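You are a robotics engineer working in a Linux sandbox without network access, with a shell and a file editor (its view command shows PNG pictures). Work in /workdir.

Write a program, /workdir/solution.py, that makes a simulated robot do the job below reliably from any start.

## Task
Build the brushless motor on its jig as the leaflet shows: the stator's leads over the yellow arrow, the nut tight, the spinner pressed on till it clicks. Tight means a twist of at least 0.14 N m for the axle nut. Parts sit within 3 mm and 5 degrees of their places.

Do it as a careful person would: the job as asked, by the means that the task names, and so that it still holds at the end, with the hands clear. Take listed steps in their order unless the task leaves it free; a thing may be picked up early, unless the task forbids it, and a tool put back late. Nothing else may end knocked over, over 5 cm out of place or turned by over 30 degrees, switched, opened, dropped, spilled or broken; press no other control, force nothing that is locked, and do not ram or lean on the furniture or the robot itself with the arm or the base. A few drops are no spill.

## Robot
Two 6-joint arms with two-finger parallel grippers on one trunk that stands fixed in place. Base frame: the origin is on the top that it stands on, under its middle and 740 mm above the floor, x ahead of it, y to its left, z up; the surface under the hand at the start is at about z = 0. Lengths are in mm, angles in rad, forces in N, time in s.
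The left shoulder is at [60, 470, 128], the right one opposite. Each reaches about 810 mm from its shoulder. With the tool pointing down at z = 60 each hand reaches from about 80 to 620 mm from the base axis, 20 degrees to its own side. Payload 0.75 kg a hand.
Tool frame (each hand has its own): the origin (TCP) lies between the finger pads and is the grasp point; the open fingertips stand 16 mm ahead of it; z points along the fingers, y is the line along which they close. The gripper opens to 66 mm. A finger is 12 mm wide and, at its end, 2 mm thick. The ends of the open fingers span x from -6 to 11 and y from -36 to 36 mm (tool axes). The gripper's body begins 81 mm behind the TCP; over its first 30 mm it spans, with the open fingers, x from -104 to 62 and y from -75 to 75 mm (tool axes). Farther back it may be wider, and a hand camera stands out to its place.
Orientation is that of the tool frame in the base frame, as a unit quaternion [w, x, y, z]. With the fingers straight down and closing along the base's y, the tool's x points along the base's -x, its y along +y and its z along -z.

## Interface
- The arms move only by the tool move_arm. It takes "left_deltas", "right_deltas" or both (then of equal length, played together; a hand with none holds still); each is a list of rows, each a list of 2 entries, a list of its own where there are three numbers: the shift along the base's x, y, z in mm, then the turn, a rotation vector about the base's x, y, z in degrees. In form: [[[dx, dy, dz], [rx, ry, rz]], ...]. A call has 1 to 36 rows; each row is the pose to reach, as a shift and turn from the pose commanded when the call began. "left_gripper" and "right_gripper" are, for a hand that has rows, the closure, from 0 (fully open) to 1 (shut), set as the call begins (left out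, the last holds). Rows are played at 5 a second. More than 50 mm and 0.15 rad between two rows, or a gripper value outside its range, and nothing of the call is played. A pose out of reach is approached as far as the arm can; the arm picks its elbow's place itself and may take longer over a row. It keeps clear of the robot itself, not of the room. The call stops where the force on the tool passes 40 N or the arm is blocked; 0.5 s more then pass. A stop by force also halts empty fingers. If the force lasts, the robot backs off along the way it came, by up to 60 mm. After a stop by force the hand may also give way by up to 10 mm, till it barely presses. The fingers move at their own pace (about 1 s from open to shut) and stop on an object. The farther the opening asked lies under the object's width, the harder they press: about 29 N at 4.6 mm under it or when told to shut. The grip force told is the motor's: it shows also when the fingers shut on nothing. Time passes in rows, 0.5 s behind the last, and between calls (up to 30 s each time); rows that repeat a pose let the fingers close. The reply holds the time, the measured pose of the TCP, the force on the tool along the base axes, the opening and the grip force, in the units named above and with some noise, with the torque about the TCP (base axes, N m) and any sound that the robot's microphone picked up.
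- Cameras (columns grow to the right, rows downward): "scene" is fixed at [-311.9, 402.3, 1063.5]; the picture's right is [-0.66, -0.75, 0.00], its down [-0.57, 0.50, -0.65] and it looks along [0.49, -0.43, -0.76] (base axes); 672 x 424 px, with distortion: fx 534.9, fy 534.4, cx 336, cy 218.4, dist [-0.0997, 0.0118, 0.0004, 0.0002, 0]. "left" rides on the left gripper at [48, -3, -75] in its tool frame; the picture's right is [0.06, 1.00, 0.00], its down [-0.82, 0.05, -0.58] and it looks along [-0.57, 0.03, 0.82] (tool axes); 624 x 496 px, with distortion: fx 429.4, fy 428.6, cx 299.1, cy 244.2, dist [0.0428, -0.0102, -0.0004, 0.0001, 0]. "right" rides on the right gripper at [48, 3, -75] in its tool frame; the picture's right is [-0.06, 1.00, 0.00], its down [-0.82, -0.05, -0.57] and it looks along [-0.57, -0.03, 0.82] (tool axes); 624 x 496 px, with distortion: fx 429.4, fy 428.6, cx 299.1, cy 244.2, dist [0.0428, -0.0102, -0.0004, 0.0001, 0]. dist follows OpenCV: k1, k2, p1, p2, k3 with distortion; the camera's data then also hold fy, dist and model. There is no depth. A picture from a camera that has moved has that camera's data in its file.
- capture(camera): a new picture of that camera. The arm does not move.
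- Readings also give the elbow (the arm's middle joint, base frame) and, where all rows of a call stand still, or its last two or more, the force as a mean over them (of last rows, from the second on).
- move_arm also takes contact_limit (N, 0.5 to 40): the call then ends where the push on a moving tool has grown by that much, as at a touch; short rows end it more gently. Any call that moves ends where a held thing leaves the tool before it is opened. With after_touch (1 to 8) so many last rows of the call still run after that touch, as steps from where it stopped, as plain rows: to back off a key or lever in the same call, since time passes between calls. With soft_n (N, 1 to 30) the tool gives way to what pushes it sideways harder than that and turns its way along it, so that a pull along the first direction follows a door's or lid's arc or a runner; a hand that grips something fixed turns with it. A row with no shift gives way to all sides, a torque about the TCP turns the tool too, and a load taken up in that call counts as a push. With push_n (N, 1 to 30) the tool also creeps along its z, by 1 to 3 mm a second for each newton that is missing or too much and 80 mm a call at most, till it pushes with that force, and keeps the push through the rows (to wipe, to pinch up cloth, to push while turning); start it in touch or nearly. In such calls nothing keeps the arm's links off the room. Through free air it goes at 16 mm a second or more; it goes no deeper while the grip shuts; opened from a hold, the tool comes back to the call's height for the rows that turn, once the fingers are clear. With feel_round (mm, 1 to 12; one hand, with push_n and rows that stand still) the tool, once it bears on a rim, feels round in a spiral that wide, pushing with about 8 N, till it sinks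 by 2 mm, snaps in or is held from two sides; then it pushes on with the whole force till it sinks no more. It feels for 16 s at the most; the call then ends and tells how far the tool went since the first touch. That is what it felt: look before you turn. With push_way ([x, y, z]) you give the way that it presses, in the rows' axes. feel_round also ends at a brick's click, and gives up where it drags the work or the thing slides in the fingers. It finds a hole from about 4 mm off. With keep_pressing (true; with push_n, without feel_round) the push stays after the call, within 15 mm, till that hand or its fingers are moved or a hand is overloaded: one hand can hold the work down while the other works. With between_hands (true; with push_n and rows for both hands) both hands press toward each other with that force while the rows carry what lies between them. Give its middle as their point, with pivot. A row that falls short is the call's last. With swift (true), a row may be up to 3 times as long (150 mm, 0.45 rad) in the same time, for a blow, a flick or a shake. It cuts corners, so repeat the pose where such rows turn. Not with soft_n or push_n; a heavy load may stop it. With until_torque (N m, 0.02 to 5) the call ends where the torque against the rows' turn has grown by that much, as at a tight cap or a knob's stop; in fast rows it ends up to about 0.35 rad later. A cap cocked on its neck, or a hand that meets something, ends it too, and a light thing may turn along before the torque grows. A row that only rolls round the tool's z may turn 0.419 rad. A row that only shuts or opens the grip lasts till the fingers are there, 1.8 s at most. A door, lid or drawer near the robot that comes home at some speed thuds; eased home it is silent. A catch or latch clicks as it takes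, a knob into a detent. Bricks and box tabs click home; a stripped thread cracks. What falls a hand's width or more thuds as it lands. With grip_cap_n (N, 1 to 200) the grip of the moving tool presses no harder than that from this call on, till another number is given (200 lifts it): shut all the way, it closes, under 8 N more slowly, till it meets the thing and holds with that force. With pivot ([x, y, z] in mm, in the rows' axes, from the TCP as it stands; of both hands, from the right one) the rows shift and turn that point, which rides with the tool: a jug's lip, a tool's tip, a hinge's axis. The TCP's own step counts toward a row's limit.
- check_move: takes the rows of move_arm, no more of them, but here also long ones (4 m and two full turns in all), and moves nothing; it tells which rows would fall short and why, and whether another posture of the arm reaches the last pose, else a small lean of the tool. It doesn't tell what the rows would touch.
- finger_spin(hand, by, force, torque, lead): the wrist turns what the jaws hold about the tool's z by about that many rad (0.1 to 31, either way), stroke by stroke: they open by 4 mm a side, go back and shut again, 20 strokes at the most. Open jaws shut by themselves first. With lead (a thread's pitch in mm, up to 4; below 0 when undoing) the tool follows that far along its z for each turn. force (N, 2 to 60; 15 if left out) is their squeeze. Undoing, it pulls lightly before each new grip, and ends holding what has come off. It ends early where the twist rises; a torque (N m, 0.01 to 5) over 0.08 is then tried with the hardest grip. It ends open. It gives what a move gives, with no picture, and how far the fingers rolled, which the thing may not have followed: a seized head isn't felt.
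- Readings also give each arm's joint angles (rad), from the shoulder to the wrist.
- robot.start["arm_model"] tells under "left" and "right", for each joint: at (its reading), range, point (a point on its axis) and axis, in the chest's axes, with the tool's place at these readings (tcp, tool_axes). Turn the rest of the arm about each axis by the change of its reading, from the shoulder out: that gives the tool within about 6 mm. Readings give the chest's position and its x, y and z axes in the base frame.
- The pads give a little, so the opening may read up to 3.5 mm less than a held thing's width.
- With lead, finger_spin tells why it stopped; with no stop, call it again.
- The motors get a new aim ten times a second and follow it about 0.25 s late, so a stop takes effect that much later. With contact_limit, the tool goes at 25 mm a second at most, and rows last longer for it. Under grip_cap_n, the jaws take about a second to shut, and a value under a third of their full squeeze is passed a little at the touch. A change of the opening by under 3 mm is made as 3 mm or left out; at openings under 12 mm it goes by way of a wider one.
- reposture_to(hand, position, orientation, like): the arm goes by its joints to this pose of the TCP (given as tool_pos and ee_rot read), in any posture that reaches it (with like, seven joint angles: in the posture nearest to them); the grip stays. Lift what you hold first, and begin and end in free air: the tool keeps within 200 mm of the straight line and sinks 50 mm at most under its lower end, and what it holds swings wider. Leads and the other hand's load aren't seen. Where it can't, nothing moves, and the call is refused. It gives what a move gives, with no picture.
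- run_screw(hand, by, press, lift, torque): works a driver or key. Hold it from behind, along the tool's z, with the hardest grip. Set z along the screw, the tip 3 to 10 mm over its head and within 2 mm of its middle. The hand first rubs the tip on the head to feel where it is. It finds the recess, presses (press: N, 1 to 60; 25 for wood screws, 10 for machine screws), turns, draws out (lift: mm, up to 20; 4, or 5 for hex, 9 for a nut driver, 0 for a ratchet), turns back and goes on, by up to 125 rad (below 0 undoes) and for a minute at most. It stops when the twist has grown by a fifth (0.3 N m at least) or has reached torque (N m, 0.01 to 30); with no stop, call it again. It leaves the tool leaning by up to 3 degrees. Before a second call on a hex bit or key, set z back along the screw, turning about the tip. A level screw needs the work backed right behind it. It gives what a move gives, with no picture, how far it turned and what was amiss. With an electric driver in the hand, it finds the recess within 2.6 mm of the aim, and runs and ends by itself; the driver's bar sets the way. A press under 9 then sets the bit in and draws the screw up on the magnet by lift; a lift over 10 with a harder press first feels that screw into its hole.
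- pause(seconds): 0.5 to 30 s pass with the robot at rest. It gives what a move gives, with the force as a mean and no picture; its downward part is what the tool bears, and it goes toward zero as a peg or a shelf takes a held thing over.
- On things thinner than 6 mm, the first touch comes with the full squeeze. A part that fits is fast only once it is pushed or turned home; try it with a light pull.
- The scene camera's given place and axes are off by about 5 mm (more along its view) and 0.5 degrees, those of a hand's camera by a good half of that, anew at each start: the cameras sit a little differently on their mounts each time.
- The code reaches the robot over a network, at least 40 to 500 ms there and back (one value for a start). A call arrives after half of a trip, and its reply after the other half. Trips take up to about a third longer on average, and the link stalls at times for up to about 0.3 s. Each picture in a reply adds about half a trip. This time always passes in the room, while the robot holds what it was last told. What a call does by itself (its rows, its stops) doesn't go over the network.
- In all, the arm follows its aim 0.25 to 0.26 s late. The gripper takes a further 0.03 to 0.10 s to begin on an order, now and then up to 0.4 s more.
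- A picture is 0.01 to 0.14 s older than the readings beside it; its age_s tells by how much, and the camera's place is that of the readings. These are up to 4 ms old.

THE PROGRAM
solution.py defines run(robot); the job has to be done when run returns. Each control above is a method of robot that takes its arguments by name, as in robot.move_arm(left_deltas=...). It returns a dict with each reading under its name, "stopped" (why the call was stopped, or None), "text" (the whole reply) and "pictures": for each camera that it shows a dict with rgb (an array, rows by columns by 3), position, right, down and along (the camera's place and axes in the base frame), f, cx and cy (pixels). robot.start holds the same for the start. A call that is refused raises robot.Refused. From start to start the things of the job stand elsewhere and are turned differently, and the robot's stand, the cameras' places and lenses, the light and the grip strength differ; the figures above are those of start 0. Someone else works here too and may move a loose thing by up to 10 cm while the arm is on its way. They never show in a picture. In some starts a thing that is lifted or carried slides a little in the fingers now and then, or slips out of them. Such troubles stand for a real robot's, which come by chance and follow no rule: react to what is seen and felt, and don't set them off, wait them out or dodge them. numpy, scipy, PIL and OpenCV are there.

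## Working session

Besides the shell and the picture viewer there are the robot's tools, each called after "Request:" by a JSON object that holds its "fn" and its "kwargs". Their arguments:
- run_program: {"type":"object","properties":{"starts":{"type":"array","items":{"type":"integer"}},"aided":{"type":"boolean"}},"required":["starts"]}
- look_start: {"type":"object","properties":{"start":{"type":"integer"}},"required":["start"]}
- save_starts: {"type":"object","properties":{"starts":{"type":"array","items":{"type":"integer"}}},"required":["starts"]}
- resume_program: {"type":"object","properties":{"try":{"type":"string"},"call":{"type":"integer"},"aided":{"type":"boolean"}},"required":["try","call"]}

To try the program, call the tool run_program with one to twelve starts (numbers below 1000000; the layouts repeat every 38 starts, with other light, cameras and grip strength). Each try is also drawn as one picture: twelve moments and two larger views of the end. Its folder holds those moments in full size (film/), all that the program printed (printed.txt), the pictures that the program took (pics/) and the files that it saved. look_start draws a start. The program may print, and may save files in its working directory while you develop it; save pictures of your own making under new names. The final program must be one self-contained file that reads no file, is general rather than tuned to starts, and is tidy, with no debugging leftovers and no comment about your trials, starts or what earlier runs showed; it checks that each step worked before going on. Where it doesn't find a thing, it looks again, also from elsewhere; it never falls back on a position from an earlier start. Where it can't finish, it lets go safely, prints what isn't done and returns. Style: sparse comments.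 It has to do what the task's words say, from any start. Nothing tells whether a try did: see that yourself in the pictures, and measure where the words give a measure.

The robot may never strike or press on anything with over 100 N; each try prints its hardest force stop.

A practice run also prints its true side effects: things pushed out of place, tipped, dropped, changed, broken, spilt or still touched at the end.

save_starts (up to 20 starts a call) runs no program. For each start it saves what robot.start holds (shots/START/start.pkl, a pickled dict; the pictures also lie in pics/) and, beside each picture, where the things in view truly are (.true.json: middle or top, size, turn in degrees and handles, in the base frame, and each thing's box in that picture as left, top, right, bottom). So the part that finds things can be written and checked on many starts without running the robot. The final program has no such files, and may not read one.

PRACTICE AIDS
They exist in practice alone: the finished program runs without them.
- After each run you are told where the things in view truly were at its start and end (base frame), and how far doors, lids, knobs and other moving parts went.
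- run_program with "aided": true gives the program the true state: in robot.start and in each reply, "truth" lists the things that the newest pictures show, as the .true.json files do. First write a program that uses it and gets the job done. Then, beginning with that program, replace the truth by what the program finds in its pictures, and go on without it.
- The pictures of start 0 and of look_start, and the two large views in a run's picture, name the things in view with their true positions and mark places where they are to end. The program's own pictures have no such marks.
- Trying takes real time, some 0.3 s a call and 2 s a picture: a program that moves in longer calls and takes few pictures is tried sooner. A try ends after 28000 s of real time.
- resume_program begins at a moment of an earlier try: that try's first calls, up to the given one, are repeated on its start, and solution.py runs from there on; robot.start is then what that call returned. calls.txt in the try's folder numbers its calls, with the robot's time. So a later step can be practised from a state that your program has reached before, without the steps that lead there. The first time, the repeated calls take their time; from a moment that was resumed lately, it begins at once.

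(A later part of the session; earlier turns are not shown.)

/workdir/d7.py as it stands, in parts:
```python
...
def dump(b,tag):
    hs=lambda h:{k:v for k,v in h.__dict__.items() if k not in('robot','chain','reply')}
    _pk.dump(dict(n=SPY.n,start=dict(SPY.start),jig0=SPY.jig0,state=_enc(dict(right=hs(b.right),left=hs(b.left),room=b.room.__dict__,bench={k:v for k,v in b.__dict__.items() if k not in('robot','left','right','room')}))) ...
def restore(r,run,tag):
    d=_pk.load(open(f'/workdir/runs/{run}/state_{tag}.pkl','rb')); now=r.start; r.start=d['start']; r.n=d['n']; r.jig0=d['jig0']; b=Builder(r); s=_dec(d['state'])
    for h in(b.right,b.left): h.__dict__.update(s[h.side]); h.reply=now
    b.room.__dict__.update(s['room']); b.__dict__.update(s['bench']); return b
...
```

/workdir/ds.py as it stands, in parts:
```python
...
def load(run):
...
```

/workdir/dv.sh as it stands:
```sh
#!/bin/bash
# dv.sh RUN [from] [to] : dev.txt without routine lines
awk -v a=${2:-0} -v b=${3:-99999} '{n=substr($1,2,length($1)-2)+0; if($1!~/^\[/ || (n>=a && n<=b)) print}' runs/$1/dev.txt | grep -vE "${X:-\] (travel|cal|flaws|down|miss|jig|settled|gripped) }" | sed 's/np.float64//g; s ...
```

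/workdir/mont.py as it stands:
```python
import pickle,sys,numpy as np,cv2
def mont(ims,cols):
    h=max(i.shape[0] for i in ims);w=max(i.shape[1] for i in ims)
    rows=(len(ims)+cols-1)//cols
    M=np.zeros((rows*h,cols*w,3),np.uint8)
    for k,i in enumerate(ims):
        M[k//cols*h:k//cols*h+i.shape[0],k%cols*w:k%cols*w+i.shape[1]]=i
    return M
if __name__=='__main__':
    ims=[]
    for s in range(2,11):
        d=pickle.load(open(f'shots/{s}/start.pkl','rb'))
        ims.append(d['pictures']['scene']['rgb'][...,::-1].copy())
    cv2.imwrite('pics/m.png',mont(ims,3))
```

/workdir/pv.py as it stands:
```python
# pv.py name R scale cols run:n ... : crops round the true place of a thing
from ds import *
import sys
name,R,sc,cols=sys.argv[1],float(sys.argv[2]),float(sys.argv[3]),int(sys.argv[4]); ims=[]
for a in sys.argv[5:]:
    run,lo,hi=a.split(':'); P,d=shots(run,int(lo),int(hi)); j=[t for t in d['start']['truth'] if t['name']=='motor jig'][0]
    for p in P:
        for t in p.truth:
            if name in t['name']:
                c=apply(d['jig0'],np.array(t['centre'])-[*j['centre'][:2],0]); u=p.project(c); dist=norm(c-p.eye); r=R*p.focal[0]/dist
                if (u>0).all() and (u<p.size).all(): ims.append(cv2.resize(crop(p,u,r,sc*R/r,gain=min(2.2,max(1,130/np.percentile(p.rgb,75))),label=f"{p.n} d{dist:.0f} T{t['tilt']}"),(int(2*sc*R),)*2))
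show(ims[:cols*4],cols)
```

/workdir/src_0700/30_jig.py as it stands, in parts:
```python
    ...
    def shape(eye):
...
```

```bash
cd /workdir; X="\] (cal|flaws|travel|jig|take|locate|settled) " ./dv.sh 024_start49 | cut -c1-130; grep "travel" runs/024_start49/dev.txt | grep -v "None$" | cut -c1-220
```

```text
[100] turn stator 7 [0.2, 0.2, 0.2, 0.3, 0.4, 0.5, 0.5, 0.8, 0.8, 0.9, 1.1, 1.2]
[108] gripped 45.1 29.2 [-0.8  0.1 -0.1  0.1  0.2  0.1] [0.8 3.5 3.1]
[110] hold stator 45.1 82 1.0 [-0.1 -0.0 -0.0 -0.0 -0.2 -0.1] truth [-0.2  0.2  0.4] T1/0
[113] down 21.92 True [ 1.9  0.5 21.5  0.1  0.1 -0.1] [0.4 0.3 2.5] 45.1 None
[114] down 14.92 True [ 1.5  0.3 13.5  0.0 -0.4  0.4] [-2.5 -4.7  0.8] 45.1 None
[115] down 7.92 True [ 2.9  0.6  7.0  0.2 -0.4 -0.2] [ 0.3 -0.1  1.5] 45.1 None
[116] down 4.42 True [-2.4 -0.7  5.7 -0.1  0.4  0.4] [-3.1 -6.4  0.5] 45.1 None
[117] down 0.92 True [ 0.7  0.3  0.7  0.1 -0.1  0.1] [0.0 0.8 4.7] 45.1 None
[118] down -2.58 True [ 0.1 -0.0  0.2  0.0  0.2 -0.2] [-1.1 -3.9 11.0] 45.1 None
[125] regrip 45.1 [-0.4 -0.4  0.4]
[130] down 8.89 True [ 5.5  6.3  0.7 -0.0  0.4 -0.2] [-2.5 -5.0  1.9] 45.1 None
[131] down 5.39 True [ 3.8  3.0 -0.9  0.1 -0.1  0.3] [0.0 0.6 1.4] 45.1 None
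[132] down 1.89 True [ 2.0  0.6 -1.8  0.4 -0.5  0.3] [-1.8 -7.2  2.8] 45.1 None
[133] down -1.61 True [ 1.8  0.7 -1.5  0.4 -0.3  0.1] [-1.8  0.1 14.7] 45.1 None
[133] after 1 [1.6 1.1 0.6] T90/90
[154] SHOT 1 stator 136 154 [10.6  2.1  3.6] T90/90
[166] regrip 45.5 [0.8 0.4 0.6]
[171] down 37.75 True [ -1.0  -0.6 -36.9   0.1  -0.0  -0.0] [ 0.3 -0.5  2.8] 45.5 None
[172] down 30.75 True [ -0.5  -0.2 -29.4   0.1  -0.1  -0.0] [-0.9 -0.8  2.7] 45.5 None
[173] down 23.75 True [ -1.3  -1.7 -23.2   0.1  -0.0   0.0] [0.2 0.7 2.4] 45.5 None
[174] down 16.75 True [  0.1   0.6 -17.3   0.1   0.0  -0.2] [-2.8 -6.5  1.2] 45.5 None
[175] down 9.75 True [-1.1 -2.3 -8.7  0.2 -0.2  0.1] [1.2 1.5 1.9] 45.5 None
[176] down 6.25 True [ 1.1  1.9 -5.9  0.1  0.3 -0.2] [-2.3 -6.3  1.2] 45.5 None
[177] down 2.75 True [-0.8 -2.2 -2.6  0.2 -0.3 -0.0] [0.3 0.3 1.7] 45.5 None
[178] down -0.75 True [ 1.0  1.2  0.1 -0.1  0.2 -0.1] [-2.0 -6.9  1.9] 45.5 None
[179] down -4.25 True [ 1.1  1.1  0.5 -0.3  0.0 -0.2] [2.8 6.4 9.8] 45.5 None
[179] after 2 [ 2.6 10.2 -0.9] T180/179
[200] SHOT 2 stator 182 200 [ 1.6 14.2  0.1] T180/180
[204] turn rotor bell 6 [0.9, 0.9, 0.9, 0.9, 0.9, 0.9, 1.0, 1.0, 1.1, 1.7, 2.5, 2.5]
[212] gripped 53.9 29.2 [-0.5 -0.4  0.3  0.2  0.8  0.4] [2.5 1.0 0.1]
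[214] hold rotor bell 53.9 71 0.87 [-0.0 -0.6 -0.2  0.1  0.7 -0.0] truth [-1.7 -0.3  1.2] T1/1
[217] down 17.97 True [-1.6  0.1 14.1  0.0  0.5  0.2] [1.4 0.8 1.8] 53.9 None
[218] down 10.97 True [-1.2  0.3  9.0  0.1  0.4  0.2] [-0.5  0.2  2.9] 53.9 None
[219] down 3.97 True [-1.6  0.5  1.2  0.2  0.5  0.2] [1.0 1.6 3.7] 53.9 None
[220] down 0.47 True [-1.4  0.5  1.0  0.1  0.3  0.1] [-2.8 -1.4  7.3] 53.9 None
[221] down -3.03 True [-1.0  0.8  0.5  0.0  0.1  0.6] [-0.9  0.6 17.2] 53.5 None
[226] regrip 53.5 [-2.6 -1.1  2.3]
[231] down 11.54 True [12.1  4.5 -1.9  0.0  0.1  0.1] [-5.2 -1.2  1.9] 53.5 None
[232] down 4.54 True [ 4.9  2.0  0.6 -0.1 -0.1  0.6] [ 1.1 -0.9  2.1] 53.5 None
[233] down 1.04 True [ 2.8 -0.2 -0.7 -0.1 -0.1  0.3] [-5.5 -0.9  1.5] 53.5 None
[234] down -2.46 True [ 1.0 -1.4 -0.6 -0.2 -0.4 -0.3] [-1.3 -1.1 10.0] 53.5 None
[234] after 1 [-1.3  0.6  1.3] T90/90
[260] SHOT 1 rotor bell 237 260 [9.7 9.6 5.3] T90/119
[278] regrip 5.9 [3.6 2.6 0.4]
[279] TROUBLE the rotor bell slipped out of the hand
[285] turn nut 1 [0.4, 0.4, 0.4, 0.4, 0.4, 0.5, 0.5, 0.5, 0.6, 0.6, 0.7, 1.1]
[293] gripped 23.1 29.2 [-0.1 -0.0 -0.5 -0.4  0.1  0.2] [0.9 0.1 0.5]
[295] hold nut 23.1 24 0.86 [-0.4 -0.4 -0.7  0.3 -0.1 -0.0] truth [-0.7 -1.  -0.1] T1/0
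[298] down 23.01 True [-0.7 -1.5 22.3 -0.3  0.0  0.1] [-1.2  1.3  2.6] 23.1 None
[299] down 16.01 True [-0.2 -0.8 15.6 -0.2  0.0  0.1] [0.2 0.3 2.8] 23.1 None
[300] down 9.01 True [ 0.0  0.0  9.1 -0.2  0.0  0.1] [ 0.8 -0.5  3.1] 23.1 None
[301] down 5.51 True [ 0.3  0.3  5.3  0.3 -0.1  0.0] [-0.3  0.5  2.2] 23.1 None
[302] down 2.01 True [ 0.5  0.8  2.9  0.3 -0.1  0.0] [0.7 0.2 3.2] 23.1 None
[303] down -1.49 True [ 0.3 -0.6  0.4  0.3 -0.1  0.0] [-4.0  0.2 11.3] 23.1 None
[309] regrip 23.1 [-2.3  0.2  4.1]
[314] down 6.81 True [ 3.7  4.4 -0.1 -0.0 -0.1  0.1] [ 0.2 -0.2  3.0] 23.1 None
[315] down 3.31 True [2.3 2.3 0.9 0.1 0.2 0.2] [1.0 0.8 4.0] 23.1 None
[316] down -0.19 True [ 0.3  2.0 -0.0  0.5  0.1  0.1] [-2.5 -0.5  4.8] 23.1 None
[317] down -3.69 True [ 0.1  2.0 -0.7  1.0 -0.4 -0.3] [-9.1 -0.7 19.4] 23.1 None
[317] after 1 [ 0.5 -1.7  0.2] T90/90
[340] SHOT 1 nut 320 340 [1.5 2.3 0.2] T90/90
[352] regrip 24.1 [-3.7  0.2  2.1]
[357] down 17.67 True [ -0.5   1.5 -16.5  -0.1   0.4  -0.1] [-0.2  1.3  3.6] 24.1 None
[358] down 10.67 True [ -0.0  -1.0 -10.6   0.1  -0.2  -0.2] [0.9 0.5 3.4] 24.1 None
[359] down 3.67 True [ 0.1 -0.9 -4.3  0.3 -0.1  0.1] [-1.9 -2.0  3.8] 24.1 None
[360] down 0.17 True [-0.7 -0.7 -2.9  0.3 -0.1 -0.1] [-3.7  0.0  9.6] 24.1 None
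[360] after 2 [-0.5  0.3  0.6] T180/180
[383] SHOT 2 nut 363 383 [-0.5  0.3 -0.4] T180/180
[387] turn collar 2 [0.2, 0.2, 0.2, 0.3, 0.3, 0.3, 0.3, 0.4, 0.4, 0.5, 0.5, 0.8]
[396] gripped 20.3 29.2 [-0.3  0.4  0.3 -0.4  0.5 -0.1] [2.6 1.2 0.9]
[398] hold collar 20.3 30 0.97 [-0.4  0.1  0.3  0.5 -1.4 -0.0] truth [-1.3 -0.1 -0.1] T2/1
[401] down 21.83 True [ 0.6 -0.1 21.1  0.0  0.1 -0.1] [0.1 0.6 3.4] 20.3 None
[402] down 14.83 True [-0.7 -0.0 15.0  0.0  0.1 -0.1] [0.0 0.8 2.4] 20.3 None
[403] down 7.83 True [ 0.0 -0.1  7.1 -0.0  0.1  0.0] [ 1.3 -0.6  3.2] 20.3 None
[404] down 4.33 True [ 0.7  0.9  3.9  0.1 -0.2 -0.1] [-0.4  1.0  3.5] 20.3 None
[405] down 0.83 True [-0.8 -0.1  0.7  0.2 -0.0 -0.1] [-0.1  1.8  4.5] 20.3 None
[406] down -2.67 True [-0.0 -0.0 -0.0  0.1 -0.1 -0.2] [-0.8 -2.1 13.7] 19.6 None
[412] regrip 19.6 [-1.7 -2.2  3.6]
[417] down 6.76 True [ 5.1  2.5  0.4 -0.3  0.1 -0.5] [ 0.7 -0.8  4.1] 19.6 None
[418] down 3.26 True [ 1.7  1.3 -0.2  0.0 -0.0 -0.2] [0.5 1.1 4.1] 19.6 None
[419] down -0.24 True [-0.1  0.2  1.4 -0.3  0.0  0.2] [-1.4 -1.5 11.3] 19.6 None
[420] down -3.74 True [ 0.6 -1.0 -2.1  0.6 -0.8  0.5] [-5.7 -7.1 16.2] 19.6 None
[420] after 1 [-0.2  1.6  1. ] T90/90
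[443] SHOT 1 collar 423 443 [-0.2  0.6  1. ] T90/90
[456] regrip 19.6 [-0.5  2.4 -0.7]
[461] down 16.94 True [  1.3  -0.2 -16.2  -0.2   0.1   0.5] [-3.3 -1.1  2.2] 19.6 None
[462] down 9.94 True [-0.3  1.5 -9.0 -0.4  0.2  0.1] [ 0.4 -1.2  3.5] 19.6 None
[463] down 6.44 True [ 0.8 -0.0 -5.8 -0.1  0.3 -0.1] [-4.0 -1.0  3.2] 19.6 None
[464] down 2.94 True [-0.5  0.9 -3.3  0.3 -0.1 -0.1] [ 0.0 -1.7  7.4] 19.6 None
[465] down -0.56 True [-1.1 -1.8 -3.1  1.1 -0.2 -0.2] [-11.7  -8.8  23.4] 19.6 None
[465] after 2 [-1.2  0.6 -3. ] T180/179
[488] SHOT 2 collar 468 488 [-0.2 -0.4  0. ] T180/180
[492] turn spacer 2 [2.0, 2.1, 2.1, 2.1, 2.1, 2.1, 2.1, 2.2, 2.2, 2.3, 2.6, 2.6]
[504] gripped 14.0 29.0 [ 0.2 -0.5  0.7 -0.1  0.2 -0.3] [-0.8 -0.9  0.2]
[506] hold spacer 14.0 29 0.97 [ 0.5 -0.3 -0.1  0.8  0.1 -0.0] truth [ 0.8 -1.  -0.4] T2/1
[509] down 25.26 True [ 0.1 -0.5 26.7 -0.1 -0.1  0.2] [-1.2  0.6  3.3] 14.0 None
[510] down 18.26 True [-0.9 -0.6 20.2 -0.0  0.1  0.1] [-0.2  0.7  3.7] 14.0 None
[511] down 11.26 True [-1.0 -0.3 12.2 -0.0  0.1  0.3] [0.6 0.1 4.0] 14.0 None
[512] down 4.26 True [-0.4 -0.4  5.3  0.0  0.1  0.3] [0.3 0.9 3.0] 14.0 None
[513] down 0.76 True [ 1.1  1.0  0.7  0.4  0.1 -0.4] [-2.7 -1.7  9.7] 14.0 None
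[514] down -2.74 True [ 0.7  0.7 -0.5  0.4 -0.2  0.1] [-7.3 -6.2 17.9] 14.0 None
[520] regrip 14.0 [-0.6  0.8  0.7]
[525] down 8.09 True [ 2.8  6.7  1.0  0.1 -0.1  0.1] [-1.1 -3.9  1.1] 14.0 None
[526] down 4.59 True [ 4.1  2.6 -1.0  0.1  0.1  0.4] [-0.4  1.0  2.8] 14.0 None
[527] down 1.09 True [ 0.3  1.5  0.2 -0.0  0.1  0.0] [-1.5 -3.4  2.6] 14.0 None
[528] down -2.41 True [-0.3 -1.6 -1.0  0.2 -0.3  0.1] [0.4 0.5 6.9] 14.0 None
[529] down -5 True [-0.4 -1.6 -1.0  0.5 -0.3 -0.1] [-2.5  1.3 14.1] 14.0 None
[529] after 1 [-2.3  0.8  1. ] T90/91
[555] SHOT 1 spacer 532 555 [-2.3  0.8  1. ] T90/90
[559] turn lower bearing 1 [2.8, 2.8, 2.8, 2.8, 2.8, 2.8, 2.9, 2.9, 2.9, 3.0, 3.3, 3.3]
[570] gripped 24.8 28.8 [ 0.4 -0.2  0.1  0.4 -0.4 -0.0] [-2.5 -5.3 -0.1]
[572] hold lower bearing 24.8 53 1.0 [ 0.3 -0.4 -0.1  0.5  0.7  0.0] truth [ 0.8 -0.1  0.9] T1/1
[575] down 25.86 True [ 1.1  0.5 25.9  0.4 -0.0 -0.1] [0.0 0.8 3.7] 24.8 None
[576] down 18.86 True [ 0.9  0.5 19.7  0.1  0.0 -0.2] [0.4 0.9 2.3] 24.8 None
[577] down 11.86 True [ 0.2  0.9 11.5  0.1  0.0 -0.2] [1.7 0.4 3.7] 24.8 None
[578] down 4.86 True [ 0.5  0.6  4.6 -0.1 -0.1  0.1] [-0.4  0.1  3.4] 24.8 None
[579] down 1.36 True [0.3 1.1 1.6 0.2 0.0 0.1] [-2.0 -3.6  3.1] 24.8 None
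[580] down -2.14 True [ 0.6 -0.7  0.5 -0.3 -0.1 -0.1] [-2.5 -2.1 16.5] 24.8 None
[588] regrip 24.8 [-1.3  1.0  0.9]
[593] down 7.11 True [ 4.6  6.3 -0.1  0.1  0.2 -0.3] [-4.7 -2.4  2.0] 24.8 None
[594] down 3.61 True [ 0.6  3.1 -2.0  0.4  0.1 -0.2] [0.6 0.3 3.8] 24.8 None
[595] down 0.11 True [-0.1  1.3 -1.5  0.4 -0.0 -0.3] [-7.8 -4.6  6.3] 24.8 None
[596] down -3.39 True [ 0.1  1.1 -1.2  0.4 -0.2 -0.1] [-2.9 -4.1 15.4] 24.8 None
[596] after 1 [-0.1 -0.6  0. ] T90/91
[622] SHOT 1 lower bearing 599 622 [-0.1  1.4  0. ] T90/90
[625] time 671.47 35.32
```

```bash
cd /workdir && python - <<'E'
import pickle
for l in pickle.load(open('runs/024_start49/log.pkl','rb'))['log']:
    if l[3].get('stopped'): print(l[0],l[3]['stopped'][:150])
E
sed -i "s/if name in t\['name'\]:/if name in t['name'] and 'board' not in t['name'] and t['tilt']>=int(os.environ.get('T',0)):/; s/^import sys/import sys,os/" pv.py; T=60 python pv.py stator 48 2.2 6 024_start49:136:166; cp pics/m.png pics/m1.png; T=60 python pv.py bell 48 2.2 6 024_start49:236:278; cp pics/m.png pics/m2.png; python -c "
import cv2,numpy as np
cv2.imwrite('pics/m.png',np.vstack([cv2.imread(f'pics/m{k}.png') for k in(1,2)]))"
```

```text
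466 stopped in row 2 (right hand): the force on the tool passed its limit at 52 N (the readings are from after the stop); the commanded pose is now the meTraceback (most recent call last):
  File "/workdir/pv.py", line 10, in <module>
    c=apply(d['jig0'],np.array(t['centre'])-[*j['centre'][:2],0]); u=p.project(c); dist=norm(c-p.eye); r=R*p.focal[0]/dist
            ~^^^^^^^^
KeyError: 'jig0'
Traceback (most recent call last):
  File "/workdir/pv.py", line 10, in <module>
    c=apply(d['jig0'],np.array(t['centre'])-[*j['centre'][:2],0]); u=p.project(c); dist=norm(c-p.eye); r=R*p.focal[0]/dist
            ~^^^^^^^^
KeyError: 'jig0'
```

View /workdir/pics/m.png

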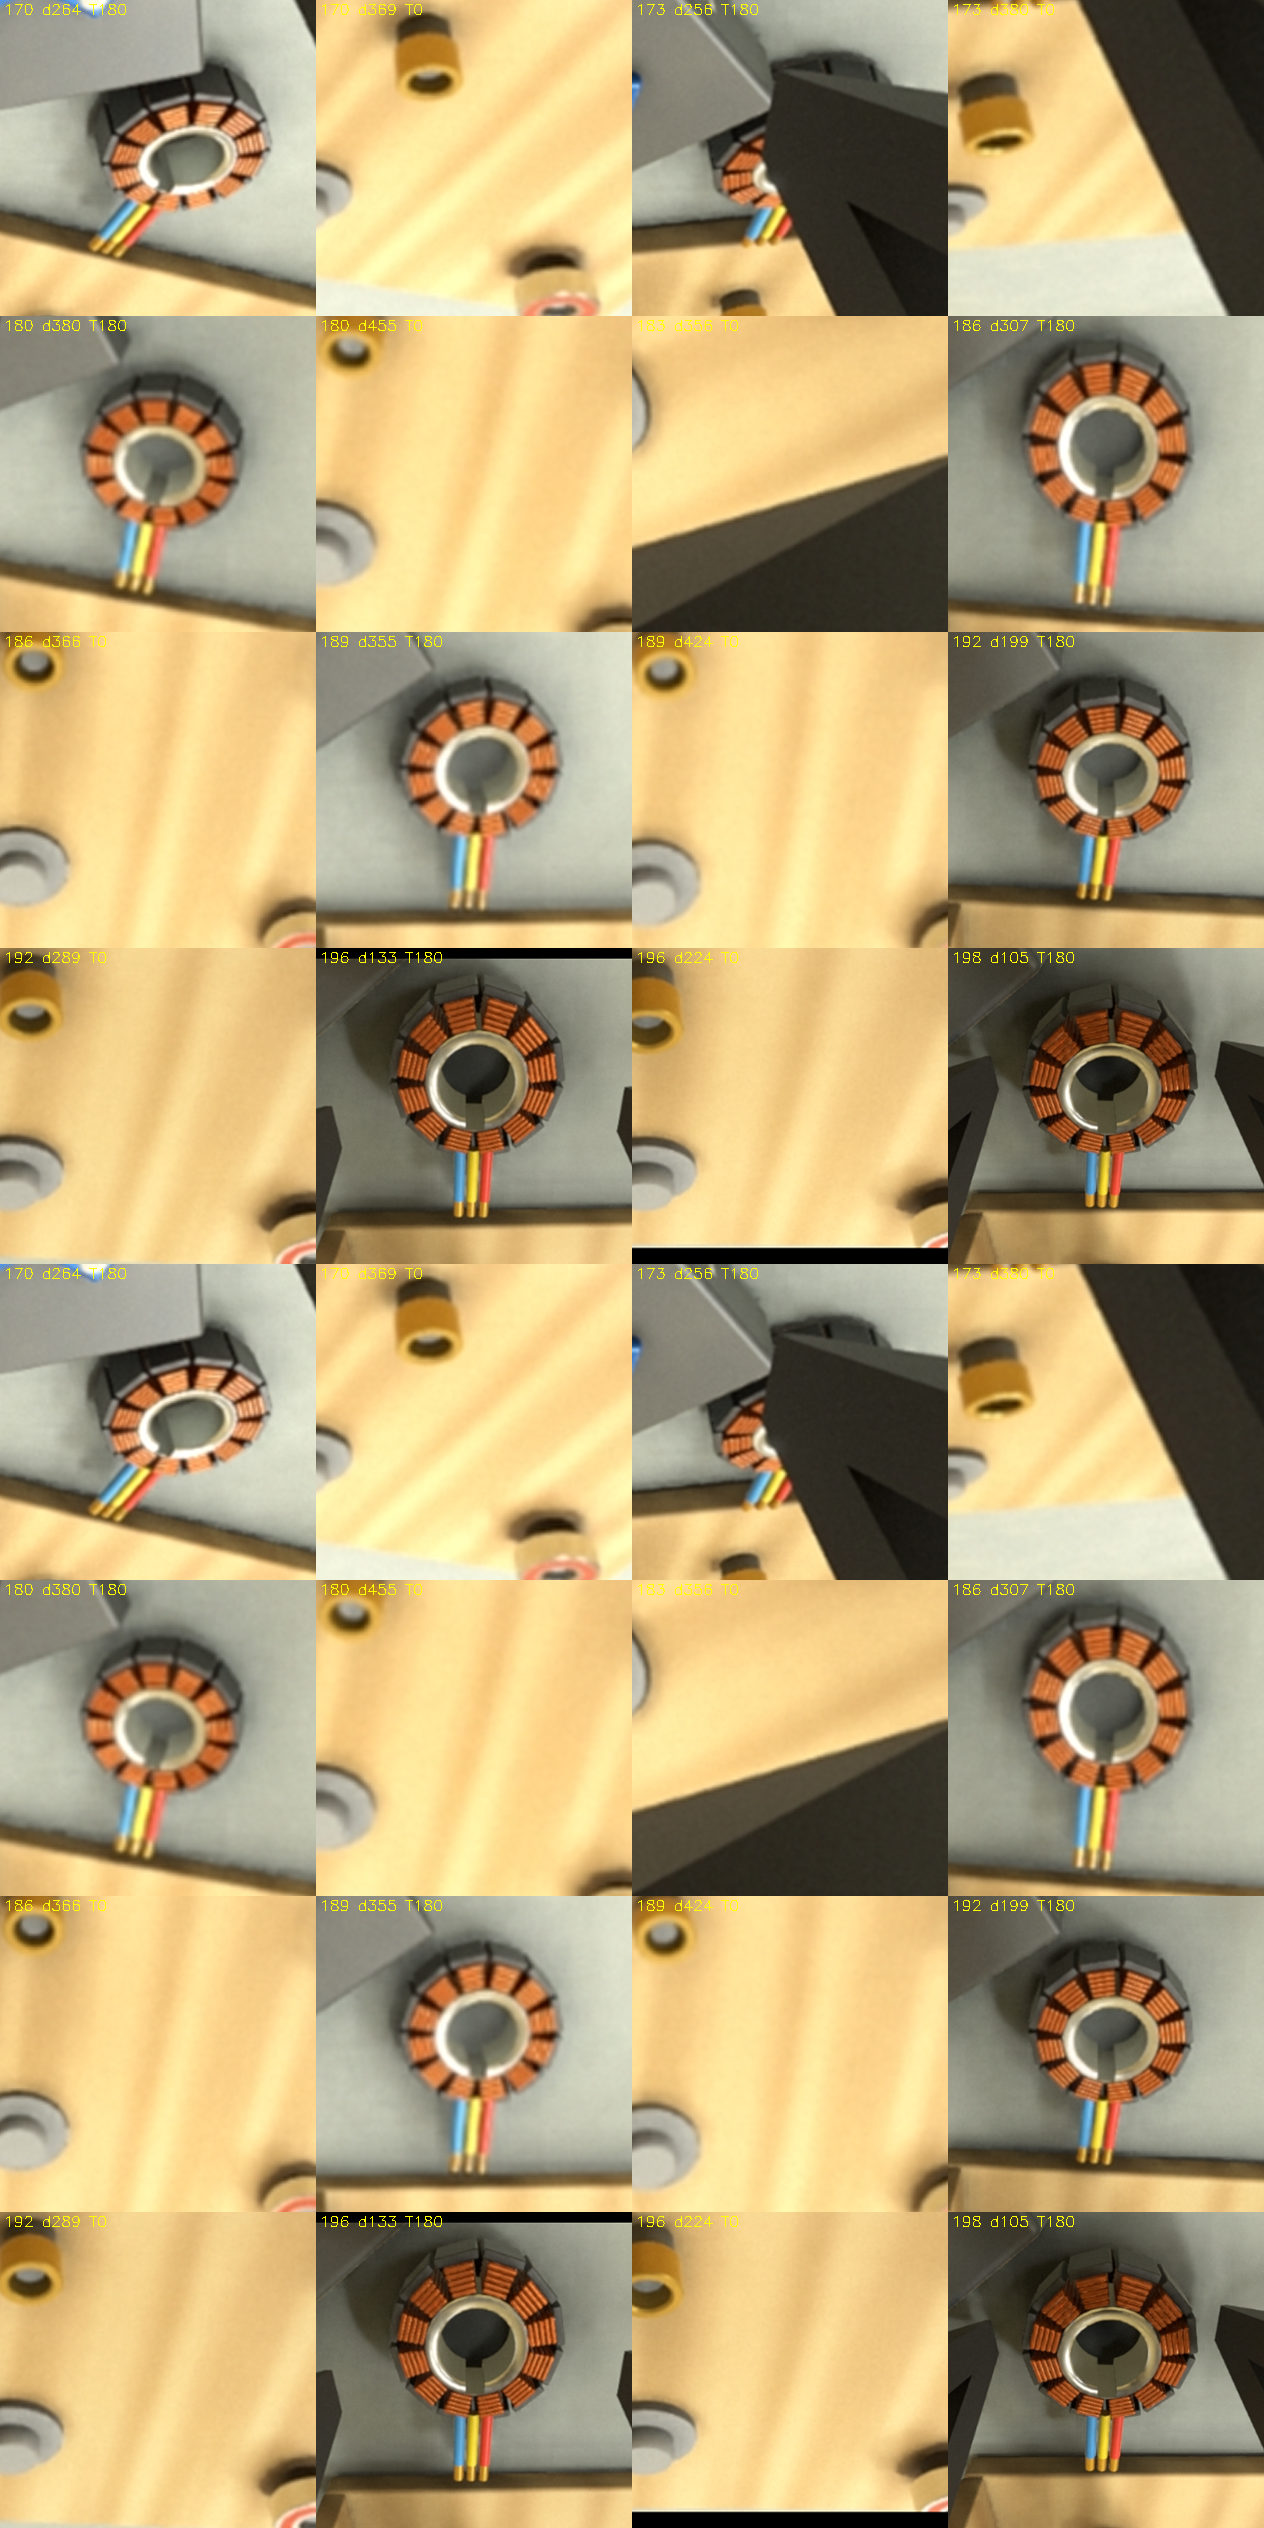

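```bash
cd /workdir && sed -i "s/r.n=d\['n'\]; r.jig0=d\['jig0'\];/r.n=d['n']; r.jig0=r.extra['jig0']=d['jig0'];/" d7.py && python - <<'E'
import pickle
exec(open('ds.py').read())
d=pickle.load(open('runs/024_start49/log.pkl','rb')); d['jig0']=pickle.load(open('runs/023_start49/state_stator.pkl','rb'))['jig0']; pickle.dump(d,open('runs/024_start49/log.pkl','wb'))
E
sed -i "s/^show(ims\[:cols\*4\],cols)/show(ims[:cols*int(os.environ.get('ROWS',4))],cols)/" pv.py
export T=60 ROWS=2; python pv.py stator 48 2.2 5 024_start49:136:166; cp pics/m.png pics/m1.png; python pv.py bell 48 2.2 5 024_start49:236:278; cp pics/m.png pics/m2.png; python -c "
import cv2,numpy as np
cv2.imwrite('pics/m.png',np.vstack([cv2.imread(f'pics/m{k}.png') for k in(1,2)]))"
```

```text
(no output)
```

View /workdir/pics/m.png

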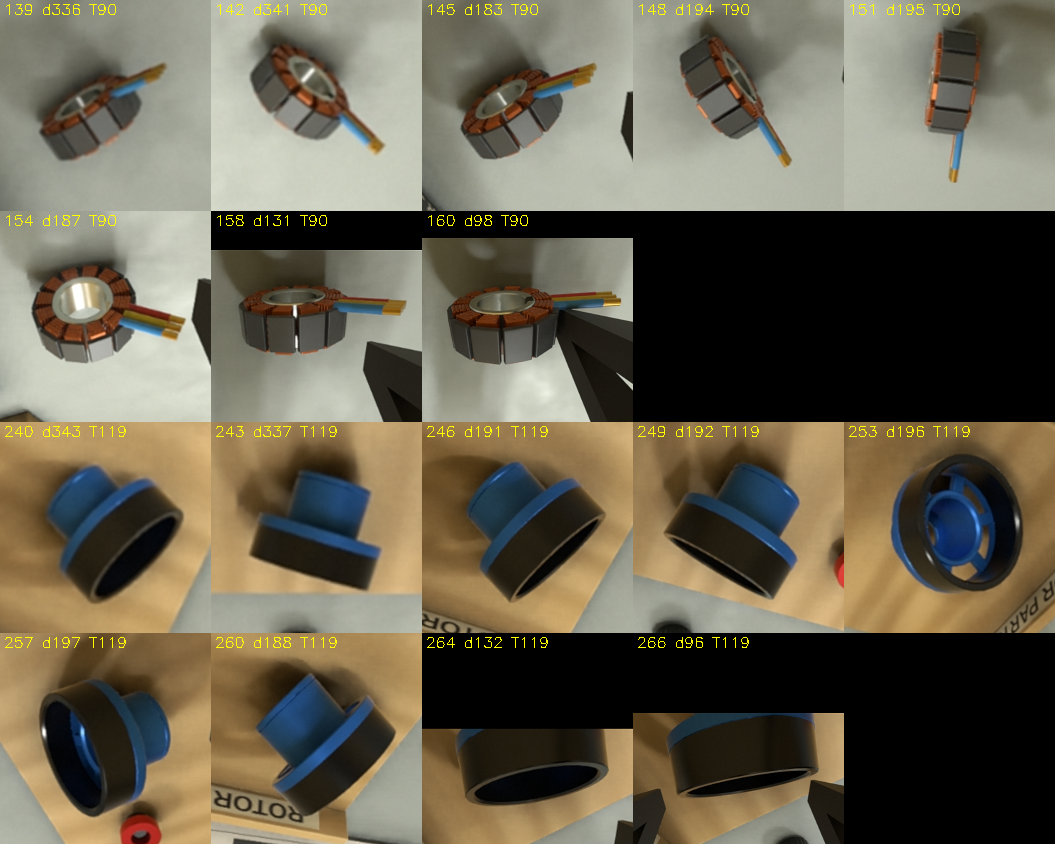

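```bash
cd /workdir && export ROWS=1; i=0; for a in "60 nut 024_start49:320:346" "170 nut 024_start49:363:383" "60 collar 024_start49:423:450" "170 collar 024_start49:468:488" "60 spacer 024_start49:532:555" "60 bearing 024_start49:599:622"; do set -- $a; i=$((i+1)); T=$1 python pv.py $2 19 4.6 8 $3; cp pics/m.png pics/m$i.png; done; python -c "
import cv2,numpy as np
I=[cv2.imread(f'pics/m{k}.png') for k in range(1,7)]; w=max(i.shape[1] for i in I)
cv2.imwrite('pics/m.png',np.vstack([np.pad(i,((0,0),(0,w-i.shape[1]),(0,0))) for i in I]))"
```

```text
(no output)
```

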